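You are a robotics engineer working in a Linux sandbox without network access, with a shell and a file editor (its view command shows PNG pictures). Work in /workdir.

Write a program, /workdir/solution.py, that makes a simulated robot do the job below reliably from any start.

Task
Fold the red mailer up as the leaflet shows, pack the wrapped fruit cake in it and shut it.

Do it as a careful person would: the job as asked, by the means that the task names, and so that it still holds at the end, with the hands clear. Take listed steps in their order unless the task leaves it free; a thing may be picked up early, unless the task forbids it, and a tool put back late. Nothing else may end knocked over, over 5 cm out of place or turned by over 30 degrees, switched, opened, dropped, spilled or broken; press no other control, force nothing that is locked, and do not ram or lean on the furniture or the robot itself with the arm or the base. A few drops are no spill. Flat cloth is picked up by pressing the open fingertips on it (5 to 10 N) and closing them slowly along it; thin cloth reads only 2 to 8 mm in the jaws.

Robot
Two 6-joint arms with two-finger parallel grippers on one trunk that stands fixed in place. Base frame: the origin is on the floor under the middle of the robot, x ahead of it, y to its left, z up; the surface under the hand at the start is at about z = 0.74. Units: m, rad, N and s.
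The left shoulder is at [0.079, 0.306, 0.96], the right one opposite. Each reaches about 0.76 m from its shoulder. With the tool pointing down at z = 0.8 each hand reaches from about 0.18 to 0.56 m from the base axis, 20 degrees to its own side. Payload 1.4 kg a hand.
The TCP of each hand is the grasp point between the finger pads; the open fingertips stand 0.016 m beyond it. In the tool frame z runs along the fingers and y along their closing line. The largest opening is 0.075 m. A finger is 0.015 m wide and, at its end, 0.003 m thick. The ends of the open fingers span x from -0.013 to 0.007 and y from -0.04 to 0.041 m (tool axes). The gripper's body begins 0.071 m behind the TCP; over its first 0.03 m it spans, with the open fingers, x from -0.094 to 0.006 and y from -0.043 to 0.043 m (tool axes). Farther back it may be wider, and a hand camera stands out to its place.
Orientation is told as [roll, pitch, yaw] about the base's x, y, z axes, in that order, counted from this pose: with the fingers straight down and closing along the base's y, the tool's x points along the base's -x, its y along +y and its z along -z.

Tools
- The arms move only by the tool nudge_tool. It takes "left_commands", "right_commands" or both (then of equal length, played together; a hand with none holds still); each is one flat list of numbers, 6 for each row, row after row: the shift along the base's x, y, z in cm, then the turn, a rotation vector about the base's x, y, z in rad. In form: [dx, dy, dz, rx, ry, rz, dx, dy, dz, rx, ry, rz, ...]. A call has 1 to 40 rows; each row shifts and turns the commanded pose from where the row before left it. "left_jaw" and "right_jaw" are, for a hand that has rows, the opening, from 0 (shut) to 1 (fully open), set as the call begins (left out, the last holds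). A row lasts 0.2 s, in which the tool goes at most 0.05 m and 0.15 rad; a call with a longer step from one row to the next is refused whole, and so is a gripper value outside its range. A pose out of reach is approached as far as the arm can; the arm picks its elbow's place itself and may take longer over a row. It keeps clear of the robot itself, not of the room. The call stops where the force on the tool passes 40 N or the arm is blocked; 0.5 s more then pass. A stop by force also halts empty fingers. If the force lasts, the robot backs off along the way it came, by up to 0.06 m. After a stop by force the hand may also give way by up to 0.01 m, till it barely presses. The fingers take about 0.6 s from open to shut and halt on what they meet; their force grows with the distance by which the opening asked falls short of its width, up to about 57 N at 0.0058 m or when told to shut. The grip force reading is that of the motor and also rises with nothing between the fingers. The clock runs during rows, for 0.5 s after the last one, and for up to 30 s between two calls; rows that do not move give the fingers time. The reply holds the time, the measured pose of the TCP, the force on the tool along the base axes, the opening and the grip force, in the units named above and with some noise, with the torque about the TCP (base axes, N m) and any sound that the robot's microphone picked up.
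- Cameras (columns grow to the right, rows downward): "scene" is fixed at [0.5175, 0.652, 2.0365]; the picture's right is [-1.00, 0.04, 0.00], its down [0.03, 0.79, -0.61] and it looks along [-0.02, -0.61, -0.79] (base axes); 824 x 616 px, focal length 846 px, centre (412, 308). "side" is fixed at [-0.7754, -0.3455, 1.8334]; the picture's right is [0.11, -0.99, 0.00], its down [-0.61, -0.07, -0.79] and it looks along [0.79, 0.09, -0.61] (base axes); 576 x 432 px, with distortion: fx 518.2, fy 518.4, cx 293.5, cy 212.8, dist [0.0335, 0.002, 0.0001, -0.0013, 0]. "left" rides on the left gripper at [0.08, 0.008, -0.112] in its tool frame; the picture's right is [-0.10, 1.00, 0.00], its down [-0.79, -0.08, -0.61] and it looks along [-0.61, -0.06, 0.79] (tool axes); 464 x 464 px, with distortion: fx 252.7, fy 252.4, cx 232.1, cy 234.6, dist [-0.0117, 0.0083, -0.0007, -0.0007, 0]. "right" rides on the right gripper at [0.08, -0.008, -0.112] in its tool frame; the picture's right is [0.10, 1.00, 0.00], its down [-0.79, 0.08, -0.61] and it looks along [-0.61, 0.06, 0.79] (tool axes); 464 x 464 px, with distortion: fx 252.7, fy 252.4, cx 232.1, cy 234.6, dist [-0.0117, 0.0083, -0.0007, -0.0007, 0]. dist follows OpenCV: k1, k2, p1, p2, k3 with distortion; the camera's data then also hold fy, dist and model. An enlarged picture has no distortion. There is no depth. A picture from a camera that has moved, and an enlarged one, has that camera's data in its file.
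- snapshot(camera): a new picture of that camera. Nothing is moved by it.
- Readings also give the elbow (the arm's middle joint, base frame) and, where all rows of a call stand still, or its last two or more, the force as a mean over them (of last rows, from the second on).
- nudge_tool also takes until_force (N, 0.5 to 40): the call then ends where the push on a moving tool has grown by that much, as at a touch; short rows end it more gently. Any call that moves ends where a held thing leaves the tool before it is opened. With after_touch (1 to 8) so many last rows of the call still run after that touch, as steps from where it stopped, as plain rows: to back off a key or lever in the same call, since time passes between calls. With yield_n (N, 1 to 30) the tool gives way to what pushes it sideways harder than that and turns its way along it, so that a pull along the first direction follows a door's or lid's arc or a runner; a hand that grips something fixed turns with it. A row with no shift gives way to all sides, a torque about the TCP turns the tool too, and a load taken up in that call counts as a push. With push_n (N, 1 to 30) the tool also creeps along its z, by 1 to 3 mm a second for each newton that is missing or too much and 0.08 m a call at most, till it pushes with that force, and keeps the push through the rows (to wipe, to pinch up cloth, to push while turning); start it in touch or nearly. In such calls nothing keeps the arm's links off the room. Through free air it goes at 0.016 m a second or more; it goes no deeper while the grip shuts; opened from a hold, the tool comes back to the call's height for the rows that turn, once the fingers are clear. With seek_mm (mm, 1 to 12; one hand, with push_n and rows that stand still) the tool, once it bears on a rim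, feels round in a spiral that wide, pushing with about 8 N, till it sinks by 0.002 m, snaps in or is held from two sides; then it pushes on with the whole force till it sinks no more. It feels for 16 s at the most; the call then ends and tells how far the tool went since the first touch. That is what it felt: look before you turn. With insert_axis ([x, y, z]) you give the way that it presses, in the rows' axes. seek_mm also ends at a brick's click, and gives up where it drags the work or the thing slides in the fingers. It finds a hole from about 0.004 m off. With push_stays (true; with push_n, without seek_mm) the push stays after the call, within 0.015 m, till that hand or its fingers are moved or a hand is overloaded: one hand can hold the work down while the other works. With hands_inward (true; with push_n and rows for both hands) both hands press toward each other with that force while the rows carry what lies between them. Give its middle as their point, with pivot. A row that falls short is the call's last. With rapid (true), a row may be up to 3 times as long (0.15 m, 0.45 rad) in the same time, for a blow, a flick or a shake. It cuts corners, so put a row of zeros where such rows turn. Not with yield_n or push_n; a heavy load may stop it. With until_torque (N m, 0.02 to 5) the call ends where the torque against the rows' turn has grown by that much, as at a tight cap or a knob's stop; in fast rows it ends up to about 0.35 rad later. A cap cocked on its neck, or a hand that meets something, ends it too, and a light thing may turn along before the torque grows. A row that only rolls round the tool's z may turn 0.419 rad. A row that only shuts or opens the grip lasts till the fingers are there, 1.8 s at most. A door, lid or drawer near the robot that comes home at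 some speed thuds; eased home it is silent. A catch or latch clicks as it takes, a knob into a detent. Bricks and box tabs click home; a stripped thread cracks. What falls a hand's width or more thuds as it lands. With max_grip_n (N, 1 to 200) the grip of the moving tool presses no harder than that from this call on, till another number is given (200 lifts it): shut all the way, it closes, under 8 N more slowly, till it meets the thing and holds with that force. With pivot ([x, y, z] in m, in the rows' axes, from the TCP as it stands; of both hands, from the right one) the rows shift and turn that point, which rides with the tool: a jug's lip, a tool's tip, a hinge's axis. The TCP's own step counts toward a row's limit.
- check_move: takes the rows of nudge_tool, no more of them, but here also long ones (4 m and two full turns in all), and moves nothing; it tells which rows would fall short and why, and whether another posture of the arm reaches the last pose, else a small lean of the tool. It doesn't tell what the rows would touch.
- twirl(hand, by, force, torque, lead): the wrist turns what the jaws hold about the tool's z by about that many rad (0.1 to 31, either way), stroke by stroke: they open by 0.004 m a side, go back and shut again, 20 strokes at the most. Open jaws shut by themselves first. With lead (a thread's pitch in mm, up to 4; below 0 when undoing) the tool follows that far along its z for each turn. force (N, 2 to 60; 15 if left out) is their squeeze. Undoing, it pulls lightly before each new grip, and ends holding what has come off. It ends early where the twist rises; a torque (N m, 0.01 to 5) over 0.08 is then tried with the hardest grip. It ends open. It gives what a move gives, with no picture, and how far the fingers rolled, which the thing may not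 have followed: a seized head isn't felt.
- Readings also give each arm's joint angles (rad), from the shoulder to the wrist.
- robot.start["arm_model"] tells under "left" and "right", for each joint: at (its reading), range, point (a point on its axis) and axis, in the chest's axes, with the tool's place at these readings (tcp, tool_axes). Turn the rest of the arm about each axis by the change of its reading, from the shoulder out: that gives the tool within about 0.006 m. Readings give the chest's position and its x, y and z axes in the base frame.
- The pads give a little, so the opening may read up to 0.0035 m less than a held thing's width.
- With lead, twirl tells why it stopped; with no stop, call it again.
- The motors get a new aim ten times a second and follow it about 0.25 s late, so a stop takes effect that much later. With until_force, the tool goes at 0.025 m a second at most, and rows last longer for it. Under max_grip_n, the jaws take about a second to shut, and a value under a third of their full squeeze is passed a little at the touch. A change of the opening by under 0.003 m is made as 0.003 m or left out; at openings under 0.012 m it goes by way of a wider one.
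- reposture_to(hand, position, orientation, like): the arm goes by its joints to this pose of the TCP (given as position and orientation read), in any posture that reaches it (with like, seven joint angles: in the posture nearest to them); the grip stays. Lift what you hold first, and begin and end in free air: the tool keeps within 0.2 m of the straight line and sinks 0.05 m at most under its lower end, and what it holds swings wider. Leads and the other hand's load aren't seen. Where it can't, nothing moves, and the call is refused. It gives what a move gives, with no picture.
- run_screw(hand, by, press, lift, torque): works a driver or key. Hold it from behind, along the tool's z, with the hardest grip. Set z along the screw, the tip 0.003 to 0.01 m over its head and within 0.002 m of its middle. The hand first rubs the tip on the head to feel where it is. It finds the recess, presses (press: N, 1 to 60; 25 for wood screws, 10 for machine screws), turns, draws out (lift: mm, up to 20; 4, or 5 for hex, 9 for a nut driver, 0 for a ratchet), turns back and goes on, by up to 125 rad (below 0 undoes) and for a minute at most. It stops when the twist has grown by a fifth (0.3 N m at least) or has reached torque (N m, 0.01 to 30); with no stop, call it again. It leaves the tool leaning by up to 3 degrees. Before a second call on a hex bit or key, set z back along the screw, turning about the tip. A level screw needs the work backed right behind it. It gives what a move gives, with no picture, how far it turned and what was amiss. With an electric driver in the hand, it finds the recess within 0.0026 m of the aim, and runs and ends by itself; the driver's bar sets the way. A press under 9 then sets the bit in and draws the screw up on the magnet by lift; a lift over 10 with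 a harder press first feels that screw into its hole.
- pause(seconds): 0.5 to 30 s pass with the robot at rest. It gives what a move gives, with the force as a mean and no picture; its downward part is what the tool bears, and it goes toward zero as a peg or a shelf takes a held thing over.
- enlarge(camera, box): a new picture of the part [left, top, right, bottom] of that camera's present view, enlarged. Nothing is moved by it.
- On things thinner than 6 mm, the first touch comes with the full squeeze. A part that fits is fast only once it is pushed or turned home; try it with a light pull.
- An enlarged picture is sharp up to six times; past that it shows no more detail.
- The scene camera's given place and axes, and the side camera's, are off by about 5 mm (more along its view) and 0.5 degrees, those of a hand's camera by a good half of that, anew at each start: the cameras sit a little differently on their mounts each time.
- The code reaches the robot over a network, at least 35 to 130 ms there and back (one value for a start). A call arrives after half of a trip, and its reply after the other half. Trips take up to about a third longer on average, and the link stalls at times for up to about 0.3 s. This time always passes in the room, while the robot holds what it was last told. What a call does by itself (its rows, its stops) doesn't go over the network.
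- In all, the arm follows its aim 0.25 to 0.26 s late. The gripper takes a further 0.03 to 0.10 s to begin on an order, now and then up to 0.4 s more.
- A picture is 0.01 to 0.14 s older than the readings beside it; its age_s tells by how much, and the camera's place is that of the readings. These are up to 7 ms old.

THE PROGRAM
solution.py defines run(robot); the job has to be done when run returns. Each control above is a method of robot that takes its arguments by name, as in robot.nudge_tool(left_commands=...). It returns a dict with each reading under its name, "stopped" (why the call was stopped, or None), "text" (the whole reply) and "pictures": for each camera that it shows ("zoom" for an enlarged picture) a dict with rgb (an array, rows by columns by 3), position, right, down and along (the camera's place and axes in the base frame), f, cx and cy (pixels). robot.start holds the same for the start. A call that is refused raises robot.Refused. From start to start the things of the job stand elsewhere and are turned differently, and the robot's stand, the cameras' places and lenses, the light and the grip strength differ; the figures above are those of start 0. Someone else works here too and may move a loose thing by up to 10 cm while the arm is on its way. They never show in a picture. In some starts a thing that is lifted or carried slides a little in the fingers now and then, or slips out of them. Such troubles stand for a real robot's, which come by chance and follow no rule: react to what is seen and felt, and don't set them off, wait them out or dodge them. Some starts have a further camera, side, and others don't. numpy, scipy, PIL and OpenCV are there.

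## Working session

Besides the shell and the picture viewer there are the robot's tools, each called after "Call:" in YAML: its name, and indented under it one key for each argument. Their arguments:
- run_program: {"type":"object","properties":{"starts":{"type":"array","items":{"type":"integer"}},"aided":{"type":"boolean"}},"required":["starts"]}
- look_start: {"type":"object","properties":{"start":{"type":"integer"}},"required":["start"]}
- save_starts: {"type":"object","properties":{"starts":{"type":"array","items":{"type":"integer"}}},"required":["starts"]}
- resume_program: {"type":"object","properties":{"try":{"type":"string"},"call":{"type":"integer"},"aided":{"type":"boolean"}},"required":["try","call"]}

Start 0 reads:
t: 0.0
left_position: [0.2991, 0.3978, 0.9728]
left_orientation: [0.007, 0.002, 0.002]
left_ft_force: [0.2, 0.0, -0.5]
left_torque: [0.01, -0.03, 0.02]
left_opening: 0.0749
left_grasp_force: 0.1
left_joint angles: [-0.328, 0.105, 0.0, 1.745, 1.293, 1.58, -0.326]
left_elbow: [0.105, 0.3149, 1.2231]
right_position: [0.3169, -0.2351, 1.0008]
right_orientation: [0.004, 0.0, 0.002]
right_ft_force: [-0.4, -0.7, 0.3]
right_torque: [-0.03, -0.02, -0.01]
right_opening: 0.0749
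right_grasp_force: 0.0
right_joint angles: [0.211, 0.138, 0.0, 1.597, 1.407, 1.567, 0.209]
right_elbow: [0.115, -0.288, 1.222]
chest position: [-0.0001, -0.0001, 0.9602]
chest axes: [[1.0, 0.0, 0.0], [0.0, 1.0, 0.0], [0.0, 0.0, 1.0]]
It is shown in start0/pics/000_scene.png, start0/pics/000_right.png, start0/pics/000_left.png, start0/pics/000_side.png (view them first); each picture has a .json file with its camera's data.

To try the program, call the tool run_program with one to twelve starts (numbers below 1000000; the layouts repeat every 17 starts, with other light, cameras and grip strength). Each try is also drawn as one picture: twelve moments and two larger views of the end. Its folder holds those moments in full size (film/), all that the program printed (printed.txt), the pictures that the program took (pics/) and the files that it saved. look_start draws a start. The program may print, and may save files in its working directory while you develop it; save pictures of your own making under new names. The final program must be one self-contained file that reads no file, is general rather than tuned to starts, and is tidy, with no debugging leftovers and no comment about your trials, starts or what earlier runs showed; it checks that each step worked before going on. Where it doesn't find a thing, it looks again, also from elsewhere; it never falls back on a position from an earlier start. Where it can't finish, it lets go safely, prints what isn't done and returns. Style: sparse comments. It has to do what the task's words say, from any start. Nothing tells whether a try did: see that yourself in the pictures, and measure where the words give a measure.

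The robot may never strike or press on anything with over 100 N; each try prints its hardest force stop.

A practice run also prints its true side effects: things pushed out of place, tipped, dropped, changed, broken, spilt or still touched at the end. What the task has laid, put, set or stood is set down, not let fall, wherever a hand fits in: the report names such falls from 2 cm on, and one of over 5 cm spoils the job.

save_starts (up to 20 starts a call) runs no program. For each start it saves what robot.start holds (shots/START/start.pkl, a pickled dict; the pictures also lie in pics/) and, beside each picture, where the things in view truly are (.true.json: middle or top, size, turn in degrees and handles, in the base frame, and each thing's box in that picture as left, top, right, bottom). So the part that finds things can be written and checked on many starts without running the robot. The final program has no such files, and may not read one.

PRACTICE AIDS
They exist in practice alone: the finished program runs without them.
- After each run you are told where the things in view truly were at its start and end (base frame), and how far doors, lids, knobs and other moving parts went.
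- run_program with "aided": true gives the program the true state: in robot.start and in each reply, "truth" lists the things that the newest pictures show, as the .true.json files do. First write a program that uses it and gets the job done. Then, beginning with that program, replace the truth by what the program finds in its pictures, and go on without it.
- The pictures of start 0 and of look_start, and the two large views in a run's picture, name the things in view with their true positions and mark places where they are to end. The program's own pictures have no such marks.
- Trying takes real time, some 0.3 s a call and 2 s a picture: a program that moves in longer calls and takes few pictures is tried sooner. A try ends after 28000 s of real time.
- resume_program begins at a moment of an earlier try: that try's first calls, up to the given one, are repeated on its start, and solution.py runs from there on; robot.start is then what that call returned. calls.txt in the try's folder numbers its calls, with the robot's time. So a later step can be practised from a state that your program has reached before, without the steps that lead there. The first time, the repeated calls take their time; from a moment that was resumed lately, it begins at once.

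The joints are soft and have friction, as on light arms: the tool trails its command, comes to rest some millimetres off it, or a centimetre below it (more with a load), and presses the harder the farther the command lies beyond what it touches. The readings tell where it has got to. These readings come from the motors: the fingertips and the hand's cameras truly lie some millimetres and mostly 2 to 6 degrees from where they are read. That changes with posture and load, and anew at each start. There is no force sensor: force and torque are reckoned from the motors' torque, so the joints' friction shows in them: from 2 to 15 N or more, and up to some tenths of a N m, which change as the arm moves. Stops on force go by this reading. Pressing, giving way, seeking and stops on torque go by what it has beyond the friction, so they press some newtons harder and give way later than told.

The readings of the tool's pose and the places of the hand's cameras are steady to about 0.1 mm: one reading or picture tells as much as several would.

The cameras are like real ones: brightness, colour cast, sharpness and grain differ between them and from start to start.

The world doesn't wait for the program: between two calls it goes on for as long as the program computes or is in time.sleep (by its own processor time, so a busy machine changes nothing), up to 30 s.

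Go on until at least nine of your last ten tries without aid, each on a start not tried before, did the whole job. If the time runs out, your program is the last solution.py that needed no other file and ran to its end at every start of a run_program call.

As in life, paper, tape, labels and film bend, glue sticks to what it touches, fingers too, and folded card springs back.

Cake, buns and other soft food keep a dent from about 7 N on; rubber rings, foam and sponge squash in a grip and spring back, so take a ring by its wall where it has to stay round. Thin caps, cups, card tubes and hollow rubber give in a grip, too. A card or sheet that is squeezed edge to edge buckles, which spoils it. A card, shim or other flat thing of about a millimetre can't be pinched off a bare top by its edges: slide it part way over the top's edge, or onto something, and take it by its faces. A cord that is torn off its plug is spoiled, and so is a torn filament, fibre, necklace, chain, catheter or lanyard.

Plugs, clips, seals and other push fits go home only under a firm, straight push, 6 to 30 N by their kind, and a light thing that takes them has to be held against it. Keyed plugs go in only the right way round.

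```bash
cd /workdir; ls -laR . | head -50; cat start0/pics/*.json; nproc; free -g; python3 -V; pip list 2>/dev/null
```

```text
.:
total 16
drwxr-xr-x  4 agent agent 4096 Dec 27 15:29 .
drwxr-xr-x 22 root  root  4096 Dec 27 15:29 ..
drwxr-xr-x  2 agent agent 4096 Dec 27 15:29 pics
drwxr-xr-x  3 agent agent 4096 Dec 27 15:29 start0

./pics:
total 8
drwxr-xr-x 2 agent agent 4096 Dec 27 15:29 .
drwxr-xr-x 4 agent agent 4096 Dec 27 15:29 ..

./start0:
total 12
drwxr-xr-x 3 agent agent 4096 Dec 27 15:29 .
drwxr-xr-x 4 agent agent 4096 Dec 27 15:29 ..
drwxr-xr-x 2 agent agent 4096 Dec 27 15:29 pics

./start0/pics:
total 1928
drwxr-xr-x 2 agent agent   4096 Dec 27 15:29 .
drwxr-xr-x 3 agent agent   4096 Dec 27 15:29 ..
-rw-r--r-- 1 agent agent    275 Jan  1  1970 000_left.json
-rw-r--r-- 1 agent agent 344294 Jan  1  1970 000_left.png
-rw-r--r-- 1 agent agent    277 Jan  1  1970 000_right.json
-rw-r--r-- 1 agent agent 315398 Jan  1  1970 000_right.png
-rw-r--r-- 1 agent agent    197 Jan  1  1970 000_scene.json
-rw-r--r-- 1 agent agent 826474 Jan  1  1970 000_scene.png
-rw-r--r-- 1 agent agent    276 Jan  1  1970 000_side.json
-rw-r--r-- 1 agent agent 452635 Jan  1  1970 000_side.png
{"position": [0.2194, 0.4049, 1.0843], "right": [0.0953, 0.9955, 0.008], "down": [0.79, -0.0805, 0.6079], "along": [0.6057, -0.0516, -0.794], "f": 252.7, "cx": 232.1, "cy": 234.6, "fy": 252.4, "dist": [-0.0117, 0.0083, -0.0007, -0.0007, 0], "model": "radial", "age_s": 0.095}{"position": [0.2365, -0.2427, 1.1126], "right": [-0.0995, 0.995, 0.0046], "down": [0.7884, 0.0761, 0.6104], "along": [0.607, 0.0643, -0.7921], "f": 252.7, "cx": 232.1, "cy": 234.6, "fy": 252.4, "dist": [-0.0117, 0.0083, -0.0007, -0.0007, 0], "model": "radial", "age_s": 0.104}{"position": [0.5175, 0.652, 2.0365], "right": [-0.9993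, 0.0361, 0.0], "down": [0.0285, 0.7881, -0.6149], "along": [-0.0222, -0.6145, -0.7886], "f": 846.2, "cx": 412.0, "cy": 308.0, "age_s": 0.081}{"position": [-0.7754, -0.3455, 1.8334], "right": [0.1083, -0.9941, 0.0], "down": [-0.609, -0.0663, -0.7904], "along": [0.7858, 0.0856, -0.6126], "f": 518.2, "cx": 293.5, "cy": 212.8, "fy": 518.4, "dist": [0.0335, 0.002, 0.0001, -0.0013, 0], "model": "radial", "age_s": 0.087}2
               total        used        free      shared  buff/cache   available
Mem:               3           0           3           0           0           3
Swap:              0           0           0
Python 3.13.15
```

View /workdir/start0/pics/000_scene.png

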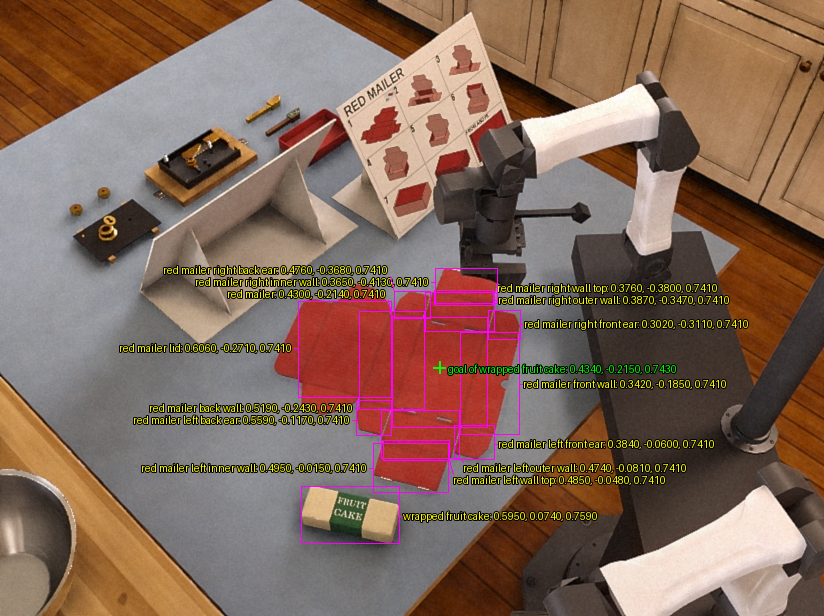

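View /workdir/start0/pics/000_right.png

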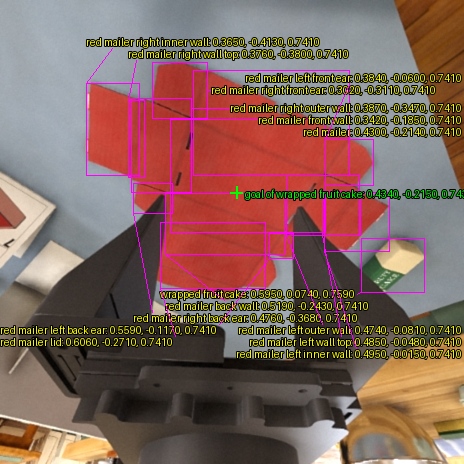

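View /workdir/start0/pics/000_left.png

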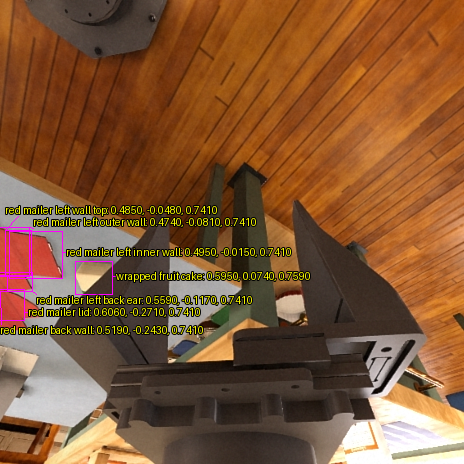

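View /workdir/start0/pics/000_side.png

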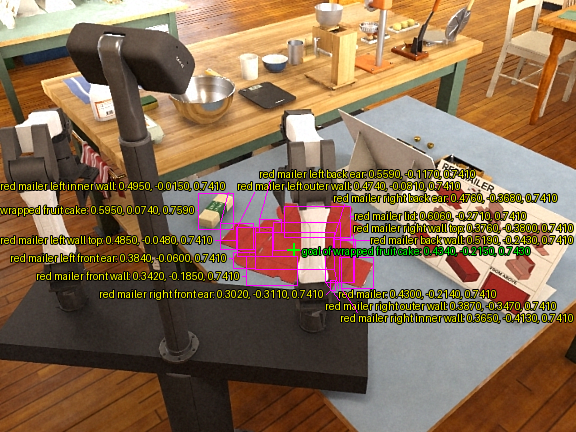

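Call:
save_starts:
  starts: [0,1,2,3,4,5,6,7,8,9,10,11,12,13,14,15,16]

```text
shots/0: start.pkl, pics/000_scene.true.json, pics/000_right.true.json, pics/000_left.true.json, pics/000_side.true.json
shots/1: start.pkl, pics/000_scene.true.json, pics/000_right.true.json, pics/000_left.true.json, pics/000_side.true.json
shots/2: start.pkl, pics/000_scene.true.json, pics/000_right.true.json, pics/000_left.true.json, pics/000_side.true.json
shots/3: start.pkl, pics/000_scene.true.json, pics/000_right.true.json, pics/000_left.true.json, pics/000_side.true.json
shots/4: start.pkl, pics/000_scene.true.json, pics/000_right.true.json, pics/000_left.true.json, pics/000_side.true.json
shots/5: start.pkl, pics/000_scene.true.json, pics/000_right.true.json, pics/000_left.true.json, pics/000_side.true.json
shots/6: start.pkl, pics/000_scene.true.json, pics/000_right.true.json, pics/000_left.true.json, pics/000_side.true.json
shots/7: start.pkl, pics/000_scene.true.json, pics/000_right.true.json, pics/000_left.true.json, pics/000_side.true.json
shots/8: start.pkl, pics/000_scene.true.json, pics/000_right.true.json, pics/000_left.true.json, pics/000_side.true.json
shots/9: start.pkl, pics/000_scene.true.json, pics/000_right.true.json, pics/000_left.true.json, pics/000_side.true.json
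shots/10: start.pkl, pics/000_scene.true.json, pics/000_right.true.json, pics/000_left.true.json, pics/000_side.true.json
shots/11: start.pkl, pics/000_scene.true.json, pics/000_right.true.json, pics/000_left.true.json, pics/000_side.true.json
shots/12: start.pkl, pics/000_scene.true.json, pics/000_right.true.json, pics/000_left.true.json, pics/000_side.true.json
shots/13: start.pkl, pics/000_scene.true.json, pics/000_right.true.json, pics/000_left.true.json, pics/000_side.true.json
shots/14: start.pkl, pics/000_scene.true.json, pics/000_right.true.json, pics/000_left.true.json, pics/000_side.true.json
shots/15: start.pkl, pics/000_scene.true.json, pics/000_right.true.json, pics/000_left.true.json, pics/000_side.true.json
shots/16: start.pkl, pics/000_scene.true.json, pics/000_right.true.json, pics/000_left.true.json, pics/000_side.true.json
```

```bash
cd /workdir; ls shots/0 shots/0/pics; cat shots/0/pics/000_scene.true.json; python3 -c "
import pickle
s=pickle.load(open('shots/0/start.pkl','rb'))
for k,v in s.items():
    if k=='pictures':
        for c,p in v.items(): print(c,{a:(b.shape if hasattr(b,'shape') else b) for a,b in p.items()})
    else: print(k,':',v)
"
```

```text
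shots/0:
pics
start.pkl

shots/0/pics:
000_left.json
000_left.png
000_left.true.json
000_right.json
000_right.png
000_right.true.json
000_scene.json
000_scene.png
000_scene.true.json
000_side.json
000_side.png
000_side.true.json
{"time_s": 0.0, "things": [{"name": "red mailer", "centre": [0.43, -0.214, 0.741], "size": [0.216, 0.123, 0.003], "yaw": -108.0, "tilt": 0, "foot_top_z": [0.74, 0.743], "box": [392, 317, 487, 427]}, {"name": "wrapped fruit cake", "centre": [0.595, 0.074, 0.759], "size": [0.15, 0.055, 0.038], "yaw": 165.0, "tilt": 0, "foot_top_z": [0.74, 0.778], "box": [301, 486, 399, 543]}, {"name": "red mailer inside", "top": [0.434, -0.215, 0.743], "size": [0.172, 0.096], "yaw": -108.0}, {"name": "red mailer front wall", "centre": [0.342, -0.185, 0.741], "moves": "turns", "axis": [0.31, 0.95, 0.0], "pivot": [0.372, -0.195, 0.741], "now": 0.0, "shut_open": [90.0, 0.0], "box": [460, 332, 519, 434]}, {"name": "red mailer right front ear", "centre": [0.302, -0.311, 0.741], "handles": [[0.299, -0.333, 0.741]], "moves": "turns", "axis": [-0.95, 0.31, 0.0], "pivot": [0.309, -0.285, 0.741], "now": -0.0, "shut_open": [90.0, 0.0], "box": [488, 310, 520, 339]}, {"name": "red mailer right outer wall", "centre": [0.387, -0.347, 0.741], "moves": "turns", "axis": [-0.95, 0.31, 0.0], "pivot": [0.397, -0.317, 0.741], "now": 0.0, "shut_open": [90.0, 0.0], "box": [425, 292, 494, 331]}, {"name": "red mailer right wall top", "centre": [0.376, -0.38, 0.741], "moves": "turns", "axis": [-0.95, 0.31, 0.0], "pivot": [0.377, -0.377, 0.741], "now": 0.0, "shut_open": [90.0, 0.0], "box": [434, 290, 493, 305]}, {"name": "red mailer right inner wall", "centre": [0.365, -0.413, 0.741], "handles": [[0.358, -0.435, 0.741]], "moves": "turns", "axis": [-0.95, 0.31, 0.0], "pivot": [0.375, -0.383, 0.741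], "now": 0.0, "shut_open": [90.0, 0.0], "box": [435, 268, 497, 303]}, {"name": "red mailer left front ear", "centre": [0.384, -0.06, 0.741], "handles": [[0.395, -0.04, 0.741]], "moves": "turns", "axis": [0.95, -0.31, 0.0], "pivot": [0.374, -0.085, 0.741], "now": -0.0, "shut_open": [90.0, 0.0], "box": [454, 425, 494, 459]}, {"name": "red mailer back wall", "centre": [0.519, -0.243, 0.741], "moves": "turns", "axis": [-0.31, -0.95, 0.0], "pivot": [0.489, -0.233, 0.741], "now": -0.0, "shut_open": [90.0, 0.0], "box": [359, 311, 424, 409]}, {"name": "red mailer right back ear", "centre": [0.476, -0.368, 0.741], "handles": [[0.466, -0.388, 0.741]], "moves": "turns", "axis": [-0.95, 0.31, 0.0], "pivot": [0.487, -0.343, 0.741], "now": 0.0, "shut_open": [90.0, 0.0], "box": [394, 291, 430, 318]}, {"name": "red mailer left outer wall", "centre": [0.474, -0.081, 0.741], "moves": "turns", "axis": [0.95, -0.31, 0.0], "pivot": [0.464, -0.111, 0.741], "now": 0.0, "shut_open": [90.0, 0.0], "box": [381, 410, 459, 458]}, {"name": "red mailer left wall top", "centre": [0.485, -0.048, 0.741], "moves": "turns", "axis": [0.95, -0.31, 0.0], "pivot": [0.484, -0.051, 0.741], "now": 0.0, "shut_open": [90.0, 0.0], "box": [383, 440, 449, 460]}, {"name": "red mailer left back ear", "centre": [0.559, -0.117, 0.741], "handles": [[0.562, -0.095, 0.741]], "moves": "turns", "axis": [0.95, -0.31, 0.0], "pivot": [0.552, -0.143, 0.741], "now": 0.0, "shut_open": [90.0, 0.0], "box": [356, 400, 391, 435]}, {"name": "red mailer left inner wall", "centre": [0.495, -0.015, 0.741], "handles": [[0.503, 0.007, 0.741]], "moves": "turns", "axis": [0.95, -0.31, 0.0], "pivot": [0.486, -0.045, 0.741], "now": 0.0, "shut_open": [90.0, 0.0], "box": [373, 443, 448, 492]}, {"name": "red mailer lid", "centre": [0.606, -0.271, 0.741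], "moves": "turns", "axis": [-0.31, -0.95, 0.0], "pivot": [0.549, -0.253, 0.741], "now": -0.0, "shut_open": [90.0, 0.0], "box": [298, 301, 391, 397]}]}stopped : None
text : t: 0.0
left_position: [0.2991, 0.3978, 0.9728]
left_orientation: [0.007, 0.002, 0.002]
left_ft_force: [0.2, 0.0, -0.5]
left_torque: [0.01, -0.03, 0.02]
left_opening: 0.0749
left_grasp_force: 0.1
left_joint angles: [-0.328, 0.105, 0.0, 1.745, 1.293, 1.58, -0.326]
left_elbow: [0.105, 0.3149, 1.2231]
right_position: [0.3169, -0.2351, 1.0008]
right_orientation: [0.004, 0.0, 0.002]
right_ft_force: [-0.4, -0.7, 0.3]
right_torque: [-0.03, -0.02, -0.01]
right_opening: 0.0749
right_grasp_force: 0.0
right_joint angles: [0.211, 0.138, 0.0, 1.597, 1.407, 1.567, 0.209]
right_elbow: [0.115, -0.288, 1.222]
chest position: [-0.0001, -0.0001, 0.9602]
chest axes: [[1.0, 0.0, 0.0], [0.0, 1.0, 0.0], [0.0, 0.0, 1.0]]
t : 0.0
left_position : [0.2991, 0.3978, 0.9728]
left_orientation : [0.007, 0.002, 0.002]
left_ft_force : [0.2, 0.0, -0.5]
left_torque : [0.01, -0.03, 0.02]
left_opening : 0.0749
left_grasp_force : 0.1
left_joint angles : [-0.328, 0.105, 0.0, 1.745, 1.293, 1.58, -0.326]
left_elbow : [0.105, 0.3149, 1.2231]
right_position : [0.3169, -0.2351, 1.0008]
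right_orientation : [0.004, 0.0, 0.002]
right_ft_force : [-0.4, -0.7, 0.3]
right_torque : [-0.03, -0.02, -0.01]
right_opening : 0.0749
right_grasp_force : 0.0
right_joint angles : [0.211, 0.138, 0.0, 1.597, 1.407, 1.567, 0.209]
right_elbow : [0.115, -0.288, 1.222]
chest position : [-0.0001, -0.0001, 0.9602]
chest axes : [[1.0, 0.0, 0.0], [0.0, 1.0, 0.0], [0.0, 0.0, 1.0]]
scene {'position': (3,), 'right': (3,), 'down': (3,), 'along': (3,), 'f': 846.2, 'cx': 412.0, 'cy': 308.0, 'age_s': 0.081, 'rgb': (616, 824, 3)}
right {'position': (3,), 'right': (3,), 'down': (3,), 'along': (3,), 'f': 252.7, 'cx': 232.1, 'cy': 234.6, 'fy': 252.4, 'dist': (5,), 'model': 'radial', 'age_s': 0.104, 'rgb': (464, 464, 3)}
left {'position': (3,), 'right': (3,), 'down': (3,), 'along': (3,), 'f': 252.7, 'cx': 232.1, 'cy': 234.6, 'fy': 252.4, 'dist': (5,), 'model': 'radial', 'age_s': 0.095, 'rgb': (464, 464, 3)}
side {'position': (3,), 'right': (3,), 'down': (3,), 'along': (3,), 'f': 518.2, 'cx': 293.5, 'cy': 212.8, 'fy': 518.4, 'dist': (5,), 'model': 'radial', 'age_s': 0.087, 'rgb': (432, 576, 3)}
arm_model : {'left': {'at': [-0.32865, 0.10385, 0.0, 1.74498, 1.29259, 1.57865, -0.3262], 'range': [[-2.58309, 3.01942], [-1.53589, 2.05949], [0.0, 0.0], [0.03491, 3.05433], [-1.53589, 1.53589], [0.03491, 3.10669], [-2.05949, 2.05949]], 'point': [[0.06, 0.3, -0.0409], [0.0789, 0.3064, 0.0], [0.0789, 0.3064, 0.0], [0.1048, 0.3153, 0.2626], [0.3434, 0.3966, 0.253], [0.3808, 0.4094, 0.179], [0.3433, 0.3969, 0.1437]], 'axis': [[0.0, 0.0, -1.0], [-0.3228, 0.9465, 0.0], [0.0, 0.0, 0.0], [-0.3228, 0.9465, 0.0], [-0.3228, 0.9465, 0.0], [0.9465, 0.3228, 0.0001], [0.0025, -0.0075, 1.0]], 'slides': [False, False, False, False, False, False, False], 'tcp': [0.299, 0.3978, 0.0128], 'tool_axes': [[-1.0, -0.0026, 0.0024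], [-0.0026, 1.0, 0.0075], [-0.0025, 0.0075, -1.0]]}, 'right': {'at': [0.21118, 0.13771, 0.0, 1.59645, 1.40726, 1.56748, 0.20874], 'range': [[-2.58309, 3.01942], [-1.53589, 2.05949], [0.0, 0.0], [0.03491, 3.05433], [-1.53589, 1.53589], [0.03491, 3.10669], [-2.05949, 2.05949]], 'point': [[0.06, -0.3, -0.0409], [0.0796, -0.2958, 0.0], [0.0796, -0.2958, 0.0], [0.115, -0.2882, 0.2615], [0.3609, -0.2354, 0.2809], [0.3995, -0.2272, 0.2069], [0.3609, -0.2354, 0.1716]], 'axis': [[0.0, 0.0, 1.0], [-0.2097, 0.9778, 0.0], [0.0, 0.0, 0.0], [-0.2097, 0.9778, 0.0], [-0.2097, 0.9778, 0.0], [-0.9778, -0.2097, -0.0001], [-0.0005, 0.0032, -1.0]], 'slides': [False, False, False, False, False, False, False], 'tcp': [0.3168, -0.235, 0.0406], 'tool_axes': [[-1.0, -0.0025, 0.0005], [-0.0025, 1.0, 0.0032], [-0.0005, 0.0032, -1.0]]}}
```

```bash
cd /workdir; mkdir -p v; python3 -c "
import pickle, json, numpy as np, cv2
ims=[]
for i in range(17):
    s=pickle.load(open(f'shots/{i}/start.pkl','rb'))
    T={}
    for c in ['scene','side','left','right']:
        try:
            for t in json.load(open(f'shots/{i}/pics/000_{c}.true.json'))['things']: T.setdefault(t['name'],t)
        except Exception as e: pass
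    m=T['red mailer']; k=T['wrapped fruit cake']
    print(i,list(s['pictures']),m['centre'],m['size'],m['yaw'],'| cake',k['centre'],k['size'],k['yaw'], '| lid',T['red mailer lid']['centre'], s['left_position'], s['right_position'], s['pictures']['scene']['position'], s['chest position'], [n for n in T if 'mailer' not in n])
    im=s['pictures']['scene']['rgb'][...,::-1].copy()
    cv2.putText(im,str(i),(10,40),0,1.4,(0,255,255),3)
    ims.append(cv2.resize(im,(618,462),interpolation=cv2.INTER_AREA))
ims.append(ims[0]*0)
for j in range(3):
    cv2.imwrite(f'v/all{j}.png',np.vstack([np.hstack(ims[j*6+r*3:j*6+r*3+3]) for r in range(2)]))
"
```

```text
0 ['scene', 'right', 'left', 'side'] [0.43, -0.214, 0.741] [0.216, 0.123, 0.003] -108.0 | cake [0.595, 0.074, 0.759] [0.15, 0.055, 0.038] 165.0 | lid [0.606, -0.271, 0.741] [0.2991, 0.3978, 0.9728] [0.3169, -0.2351, 1.0008] [0.5175 0.652  2.0365] [-0.0001, -0.0001, 0.9602] ['wrapped fruit cake']
1 ['scene', 'right', 'left', 'side'] [0.358, -0.214, 0.741] [0.216, 0.123, 0.003] -143.0 | cake [0.609, -0.036, 0.759] [0.15, 0.055, 0.038] 161.0 | lid [0.47, -0.361, 0.742] [0.3082, 0.3762, 0.9516] [0.2767, -0.2808, 1.0004] [0.0169 0.5177 1.6588] [0.0, -0.0, 0.9601] ['wrapped fruit cake']
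2 ['scene', 'right', 'left', 'side'] [0.37, -0.065, 0.741] [0.216, 0.123, 0.003] -117.0 | cake [0.632, 0.167, 0.759] [0.15, 0.055, 0.038] 20.0 | lid [0.534, -0.149, 0.741] [0.3116, 0.1186, 0.9902] [0.3081, -0.1292, 0.9911] [ 0.9935 -0.0817  1.6642] [-0.0, -0.0, 0.9599] ['wrapped fruit cake']
3 ['scene', 'right', 'left', 'side'] [0.341, -0.158, 0.741] [0.216, 0.123, 0.003] -166.0 | cake [0.635, 0.112, 0.759] [0.15, 0.055, 0.038] 115.0 | lid [0.386, -0.337, 0.741] [0.2906, 0.4151, 0.9722] [0.3537, -0.2345, 0.9521] [-0.57   -0.2128  1.5072] [-0.0001, -0.0, 0.9597] ['wrapped fruit cake']
4 ['scene', 'right', 'left', 'side'] [0.393, -0.225, 0.741] [0.216, 0.123, 0.003] -137.0 | cake [0.688, -0.159, 0.759] [0.15, 0.055, 0.038] 73.0 | lid [0.518, -0.36, 0.741] [0.31, 0.3667, 0.9499] [0.3507, -0.3254, 0.9519] [0.4432 0.6408 1.4713] [0.0, -0.0, 0.9597] ['wrapped fruit cake']
5 ['scene', 'right', 'left', 'side'] [0.3, -0.205, 0.741] [0.216, 0.123, 0.003] -136.0 | cake [0.687, 0.044, 0.759] [0.15, 0.055, 0.038] -79.0 | lid [0.428, -0.339, 0.741] [0.3033, 0.3846, 0.9503] [0.2746, -0.2832, 1.016] [0.6502 0.442  1.7269] [-0.0, 0.0, 0.9599] ['wrapped fruit cake']
6 ['scene', 'right', 'left', 'side'] [0.331, -0.074, 0.741] [0.216, 0.123, 0.003] -118.0 | cake [0.676, 0.014, 0.759] [0.15, 0.055, 0.038] -59.0 | lid [0.494, -0.162, 0.741] [0.3514, 0.4881, 0.9513] [0.3453, -0.1922, 0.9517] [-0.9372 -0.6823  2.1016] [0.0, -0.0, 0.9599] ['wrapped fruit cake']
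7 ['scene', 'right', 'left', 'side'] [0.331, -0.106, 0.741] [0.216, 0.123, 0.003] -167.0 | cake [0.541, 0.062, 0.759] [0.15, 0.055, 0.038] 173.0 | lid [0.372, -0.285, 0.741] [0.2835, 0.4258, 0.997] [0.2896, -0.1655, 1.0181] [0.3002 0.5399 1.6798] [-0.0002, -0.0, 0.9599] ['wrapped fruit cake']
8 ['scene', 'right', 'left', 'side'] [0.315, -0.165, 0.741] [0.216, 0.123, 0.003] -131.0 | cake [0.61, 0.103, 0.759] [0.15, 0.055, 0.038] -93.0 | lid [0.455, -0.285, 0.741] [0.3737, 0.4516, 0.9504] [0.2809, -0.1808, 1.0112] [0.4964 0.8978 1.8295] [-0.0003, 0.0001, 0.96] ['wrapped fruit cake']
9 ['scene', 'right', 'left', 'side'] [0.348, -0.25, 0.741] [0.216, 0.123, 0.003] -104.0 | cake [0.607, 0.118, 0.759] [0.15, 0.055, 0.038] -55.0 | lid [0.528, -0.293, 0.741] [0.3043, 0.3801, 0.9484] [0.2858, -0.2729, 1.0218] [0.6889 0.4187 1.6803] [-0.0, 0.0, 0.96] ['wrapped fruit cake']
10 ['scene', 'right', 'left', 'side'] [0.37, -0.122, 0.741] [0.216, 0.123, 0.003] -106.0 | cake [0.666, 0.137, 0.759] [0.15, 0.055, 0.038] 6.0 | lid [0.548, -0.172, 0.741] [0.2799, 0.4346, 1.0058] [0.2959, -0.1553, 0.9953] [-0.6596 -0.5064  1.9508] [-0.0001, 0.0001, 0.9602] ['wrapped fruit cake']
11 ['scene', 'right', 'left', 'side'] [0.434, -0.155, 0.741] [0.216, 0.123, 0.003] -118.0 | cake [0.615, 0.187, 0.759] [0.15, 0.055, 0.038] 133.0 | lid [0.597, -0.241, 0.741] [0.2814, 0.4304, 1.0008] [0.333, -0.2117, 0.9514] [ 0.2278 -1.0602  1.439 ] [-0.0, -0.0001, 0.9599] ['wrapped fruit cake', 'egg box']
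12 ['scene', 'right', 'left', 'side'] [0.383, 0.039, 0.741] [0.216, 0.123, 0.003] -141.0 | cake [0.694, 0.006, 0.759] [0.15, 0.055, 0.038] -96.0 | lid [0.498, -0.105, 0.741] [0.304, 0.1368, 1.0079] [0.3199, -0.0968, 0.9522] [-0.6651 -0.7467  1.6093] [-0.0, 0.0001, 0.9599] ['wrapped fruit cake']
13 ['scene', 'right', 'left', 'side'] [0.45, -0.054, 0.741] [0.216, 0.123, 0.003] -165.0 | cake [0.561, 0.253, 0.759] [0.15, 0.055, 0.038] -61.0 | lid [0.499, -0.232, 0.741] [0.3161, 0.5357, 0.9524] [0.2672, -0.4515, 1.0189] [0.9337 0.9856 1.5784] [-0.0, 0.0, 0.96] ['wrapped fruit cake', 'leaflet']Traceback (most recent call last):
  File "<string>", line 12, in <module>
    print(i,list(s['pictures']),m['centre'],m['size'],m['yaw'],'| cake',k['centre'],k['size'],k['yaw'], '| lid',T['red mailer lid']['centre'], s['left_position'], s['right_position'], s['pictures']['scene']['position'], s['chest position'], [n for n in T if 'mailer' not in n])
                                                                                                                ~^^^^^^^^^^^^^^^^^^
KeyError: 'red mailer lid'
```

View /workdir/v/all0.png

```text
The path /workdir/v/all0.png does not exist. Please provide a valid path.
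```

View /workdir/v/all1.png

```text
The path /workdir/v/all1.png does not exist. Please provide a valid path.
```

View /workdir/v/all2.png

```text
The path /workdir/v/all2.png does not exist. Please provide a valid path.
```

```bash
cd /workdir; mkdir -p v; python3 -c "
import pickle, json, numpy as np, cv2
ims=[]
for i in range(17):
    s=pickle.load(open(f'shots/{i}/start.pkl','rb'))
    T={}
    for c in ['scene','side','left','right']:
        try:
            for t in json.load(open(f'shots/{i}/pics/000_{c}.true.json'))['things']: T.setdefault(t['name'],t)
        except Exception as e: pass
    if i>12:
      for n,t in T.items():
        if 'mailer ' not in n: print(i,t)
    im=s['pictures']['scene']['rgb'][...,::-1].copy()
    cv2.putText(im,str(i),(10,40),0,1.4,(0,255,255),3)
    ims.append(cv2.resize(im,(618,462),interpolation=cv2.INTER_AREA))
ims.append(ims[0]*0)
for j in range(3):
    cv2.imwrite(f'v/all{j}.png',np.vstack([np.hstack(ims[j*6+r*3:j*6+r*3+3]) for r in range(2)]))
"
```

```text
13 {'name': 'red mailer', 'centre': [0.45, -0.054, 0.741], 'size': [0.216, 0.123, 0.003], 'yaw': -165.0, 'tilt': 0, 'foot_top_z': [0.74, 0.743], 'box': [314, 296, 459, 380]}
13 {'name': 'wrapped fruit cake', 'centre': [0.561, 0.253, 0.759], 'size': [0.15, 0.055, 0.038], 'yaw': -61.0, 'tilt': 0, 'foot_top_z': [0.74, 0.778], 'box': [358, 425, 470, 508]}
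13 {'name': 'leaflet', 'centre': [0.385, -0.599, 0.873], 'size': [0.42, 0.193, 0.265], 'yaw': -144.0, 'tilt': 0, 'foot_top_z': [0.74, 1.005], 'box': [207, 49, 389, 251]}
14 {'name': 'red mailer', 'centre': [0.388, -0.013, 0.741], 'size': [0.216, 0.123, 0.003], 'yaw': -112.0, 'tilt': 0, 'foot_top_z': [0.74, 0.743], 'box': [413, 318, 495, 408]}
14 {'name': 'wrapped fruit cake', 'centre': [0.745, 0.204, 0.759], 'size': [0.15, 0.055, 0.038], 'yaw': -23.0, 'tilt': 0, 'foot_top_z': [0.74, 0.778], 'box': [210, 467, 322, 522]}
14 {'name': 'leaflet', 'centre': [0.33, -0.499, 0.873], 'size': [0.42, 0.193, 0.265], 'yaw': -137.0, 'tilt': 0, 'foot_top_z': [0.74, 1.005], 'box': [320, 62, 495, 274]}
15 {'name': 'red mailer', 'centre': [0.429, -0.088, 0.741], 'size': [0.216, 0.123, 0.003], 'yaw': -134.0, 'tilt': 0, 'foot_top_z': [0.74, 0.743], 'box': [357, 281, 494, 388]}
15 {'name': 'wrapped fruit cake', 'centre': [0.598, 0.229, 0.759], 'size': [0.15, 0.055, 0.038], 'yaw': 130.0, 'tilt': 0, 'foot_top_z': [0.74, 0.778], 'box': [266, 446, 363, 556]}
15 {'name': 'leaflet', 'centre': [0.338, -0.568, 0.873], 'size': [0.42, 0.193, 0.265], 'yaw': -143.0, 'tilt': 0, 'foot_top_z': [0.74, 1.005], 'box': [355, 19, 553, 228]}
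16 {'name': 'red mailer', 'centre': [0.302, -0.111, 0.741], 'size': [0.216, 0.123, 0.003], 'yaw': -125.0, 'tilt': 0, 'foot_top_z': [0.74, 0.743], 'box': [197, 333, 341, 409]}
16 {'name': 'wrapped fruit cake', 'centre': [0.535, 0.04, 0.759], 'size': [0.15, 0.055, 0.038], 'yaw': -85.0, 'tilt': 0, 'foot_top_z': [0.74, 0.778], 'box': [163, 260, 256, 296]}
```

View /workdir/v/all0.png

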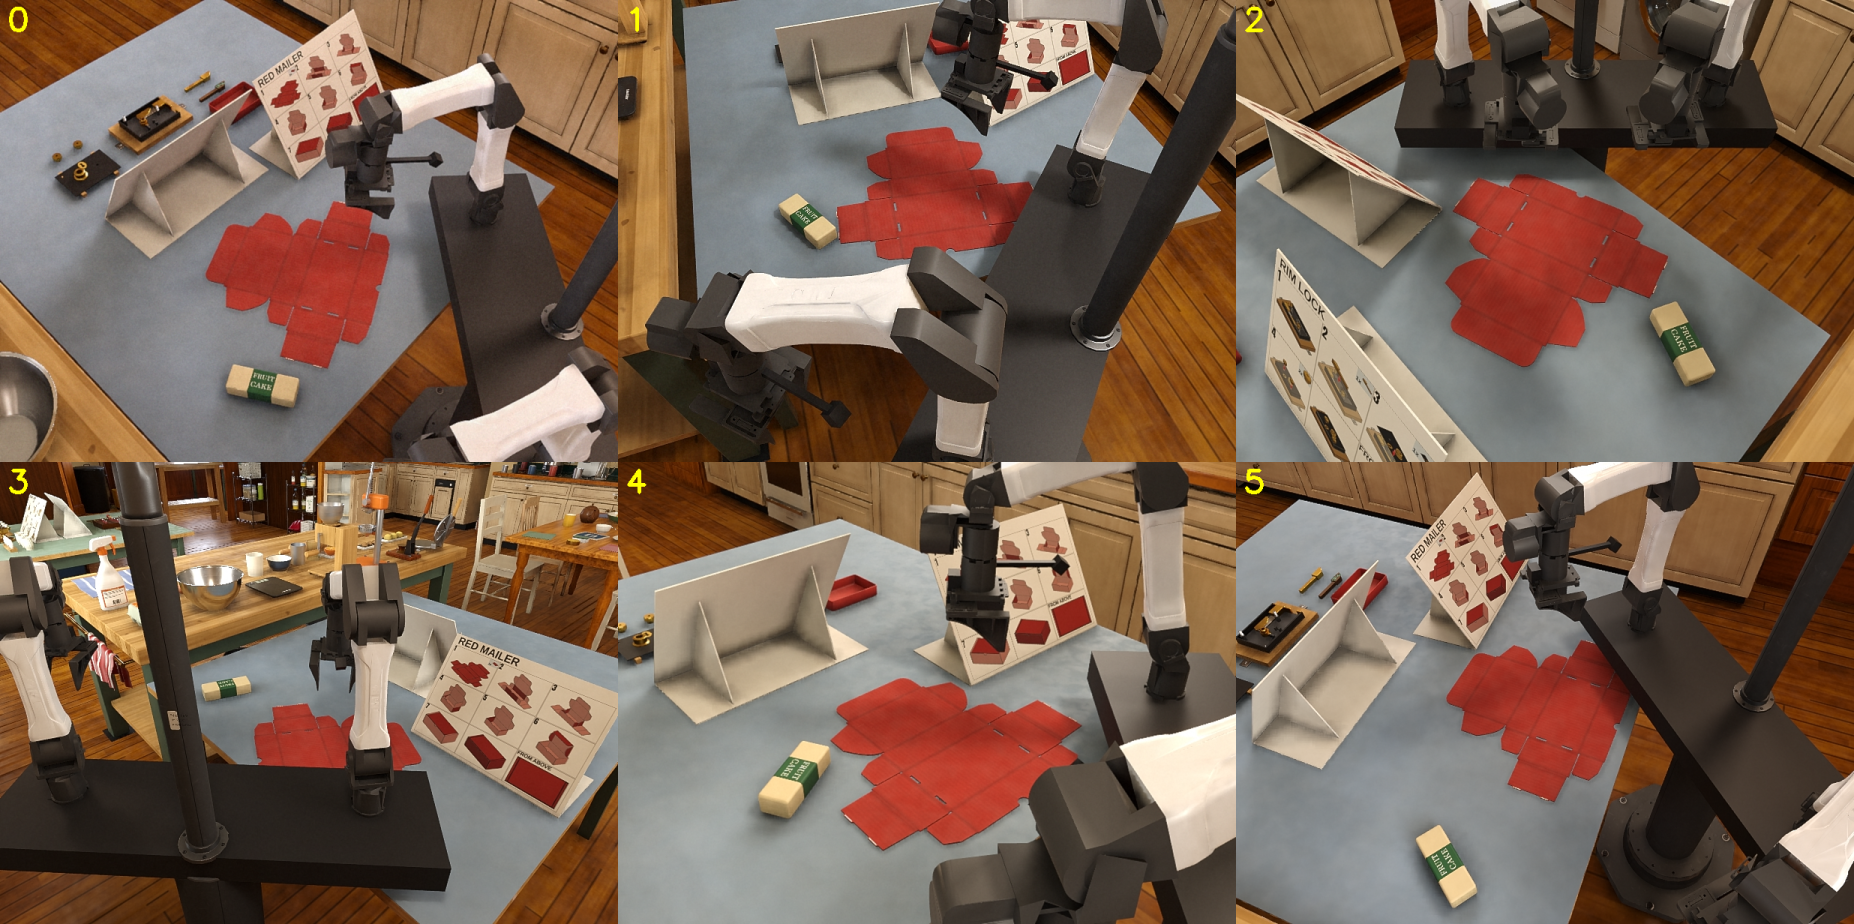

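View /workdir/v/all1.png

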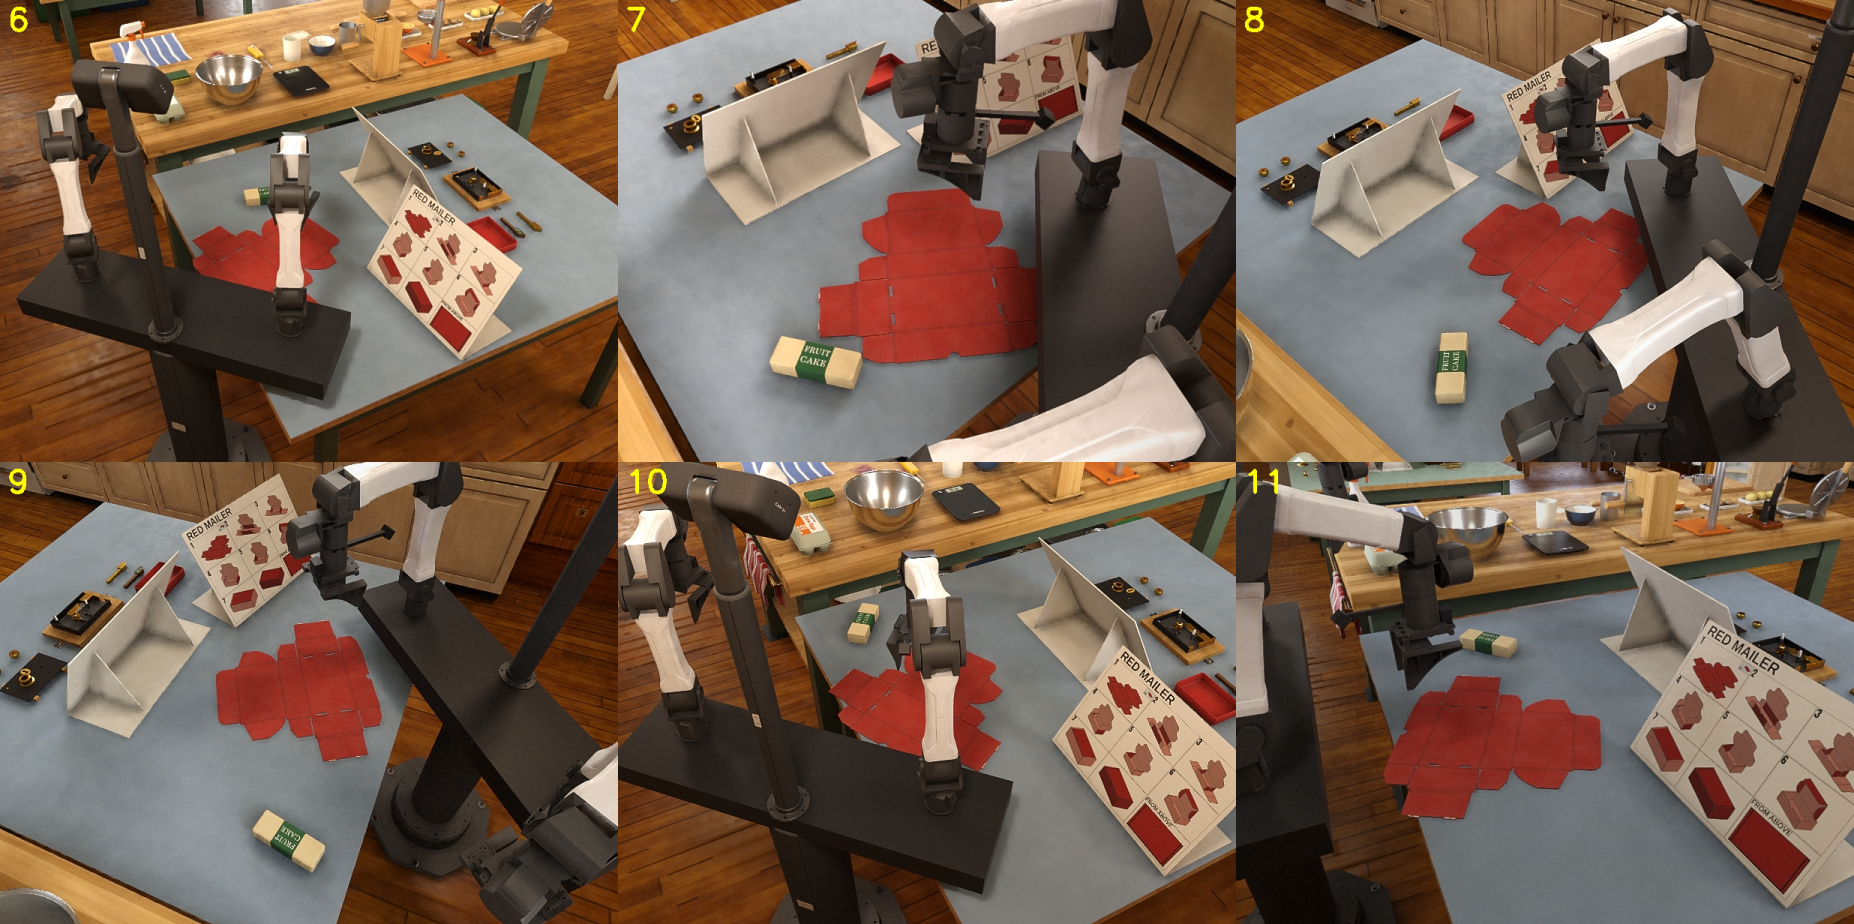

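View /workdir/v/all2.png

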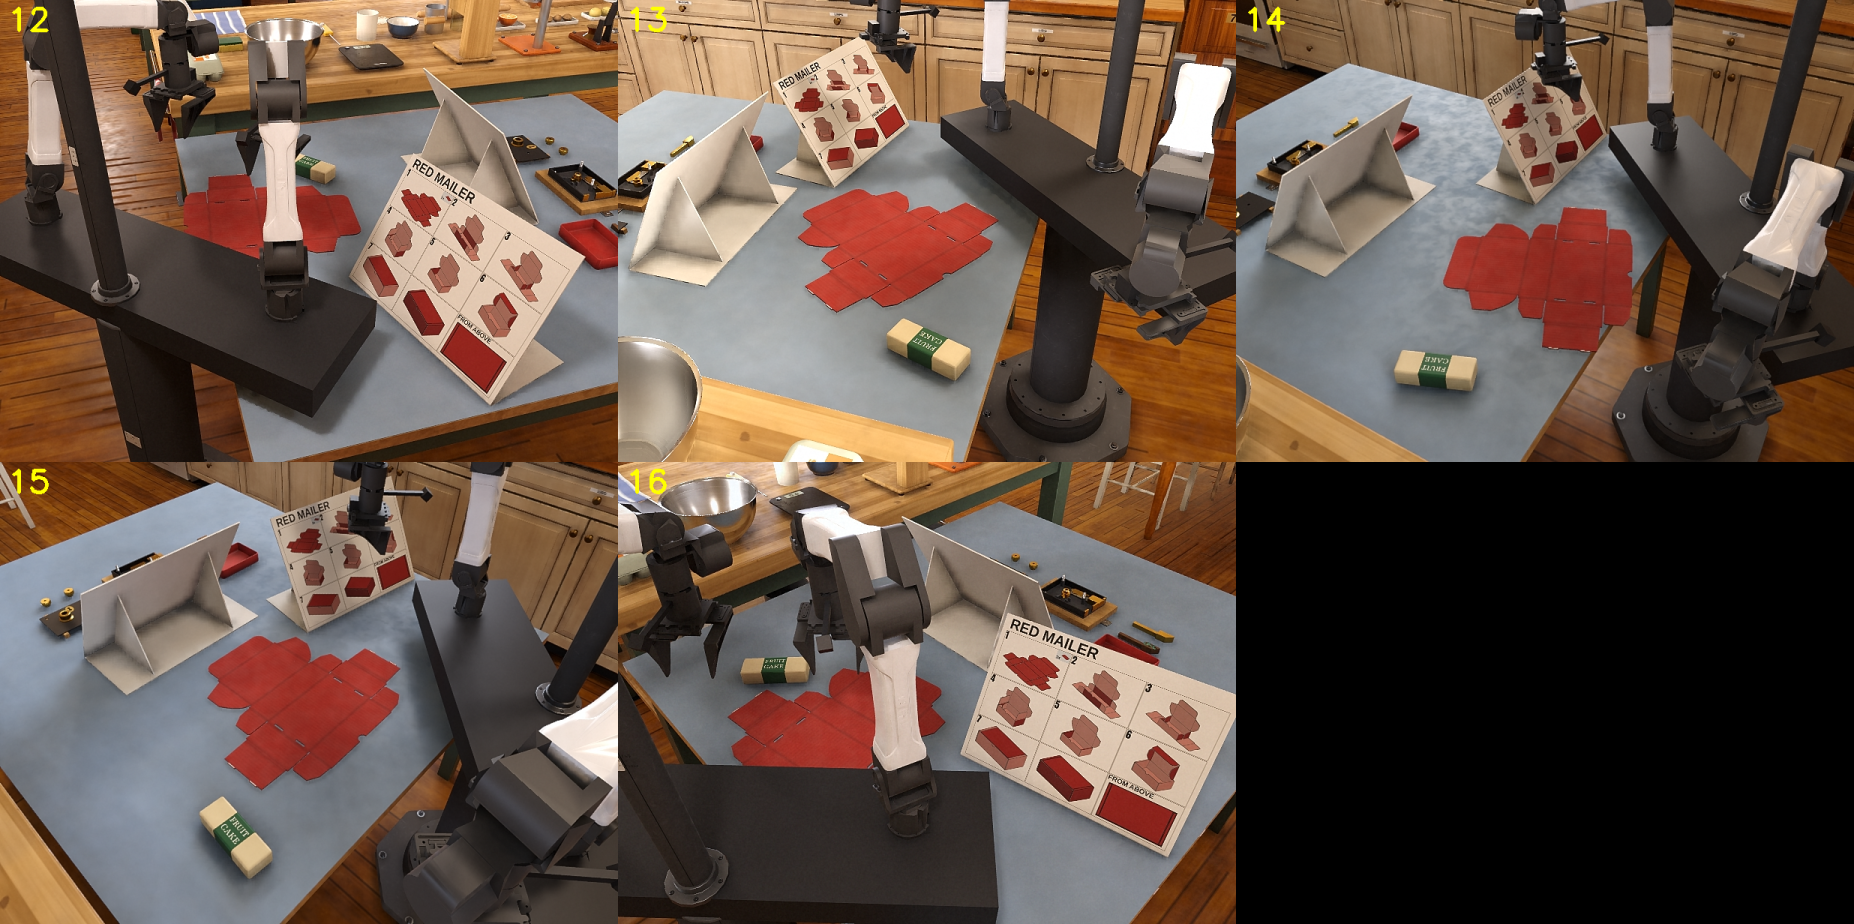

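```bash
cd /workdir; cat > solution.py <<'E'
import numpy as np
def run(robot):
    p=robot.start['pictures']['scene']
    print(robot.start.keys())
    if 'truth' in robot.start: print(robot.start['truth'])
    x0,y0,x1,y1=455,190,824,530
    robot.enlarge(camera='scene',box=[x0,y0,x1,y1])
    for b in [[500,215,640,320],[590,250,730,355],[684,275,824,380],[470,285,610,390],[560,320,700,425],[660,355,800,460],[455,345,595,450],[530,375,670,480],[620,410,780,530]]:
        r=robot.enlarge(camera='scene',box=b)
    print(r['text'], {k:(v.shape if hasattr(v,'shape') else v) for k,v in r['pictures']['zoom'].items()})
E
```

```text
(no output)
```

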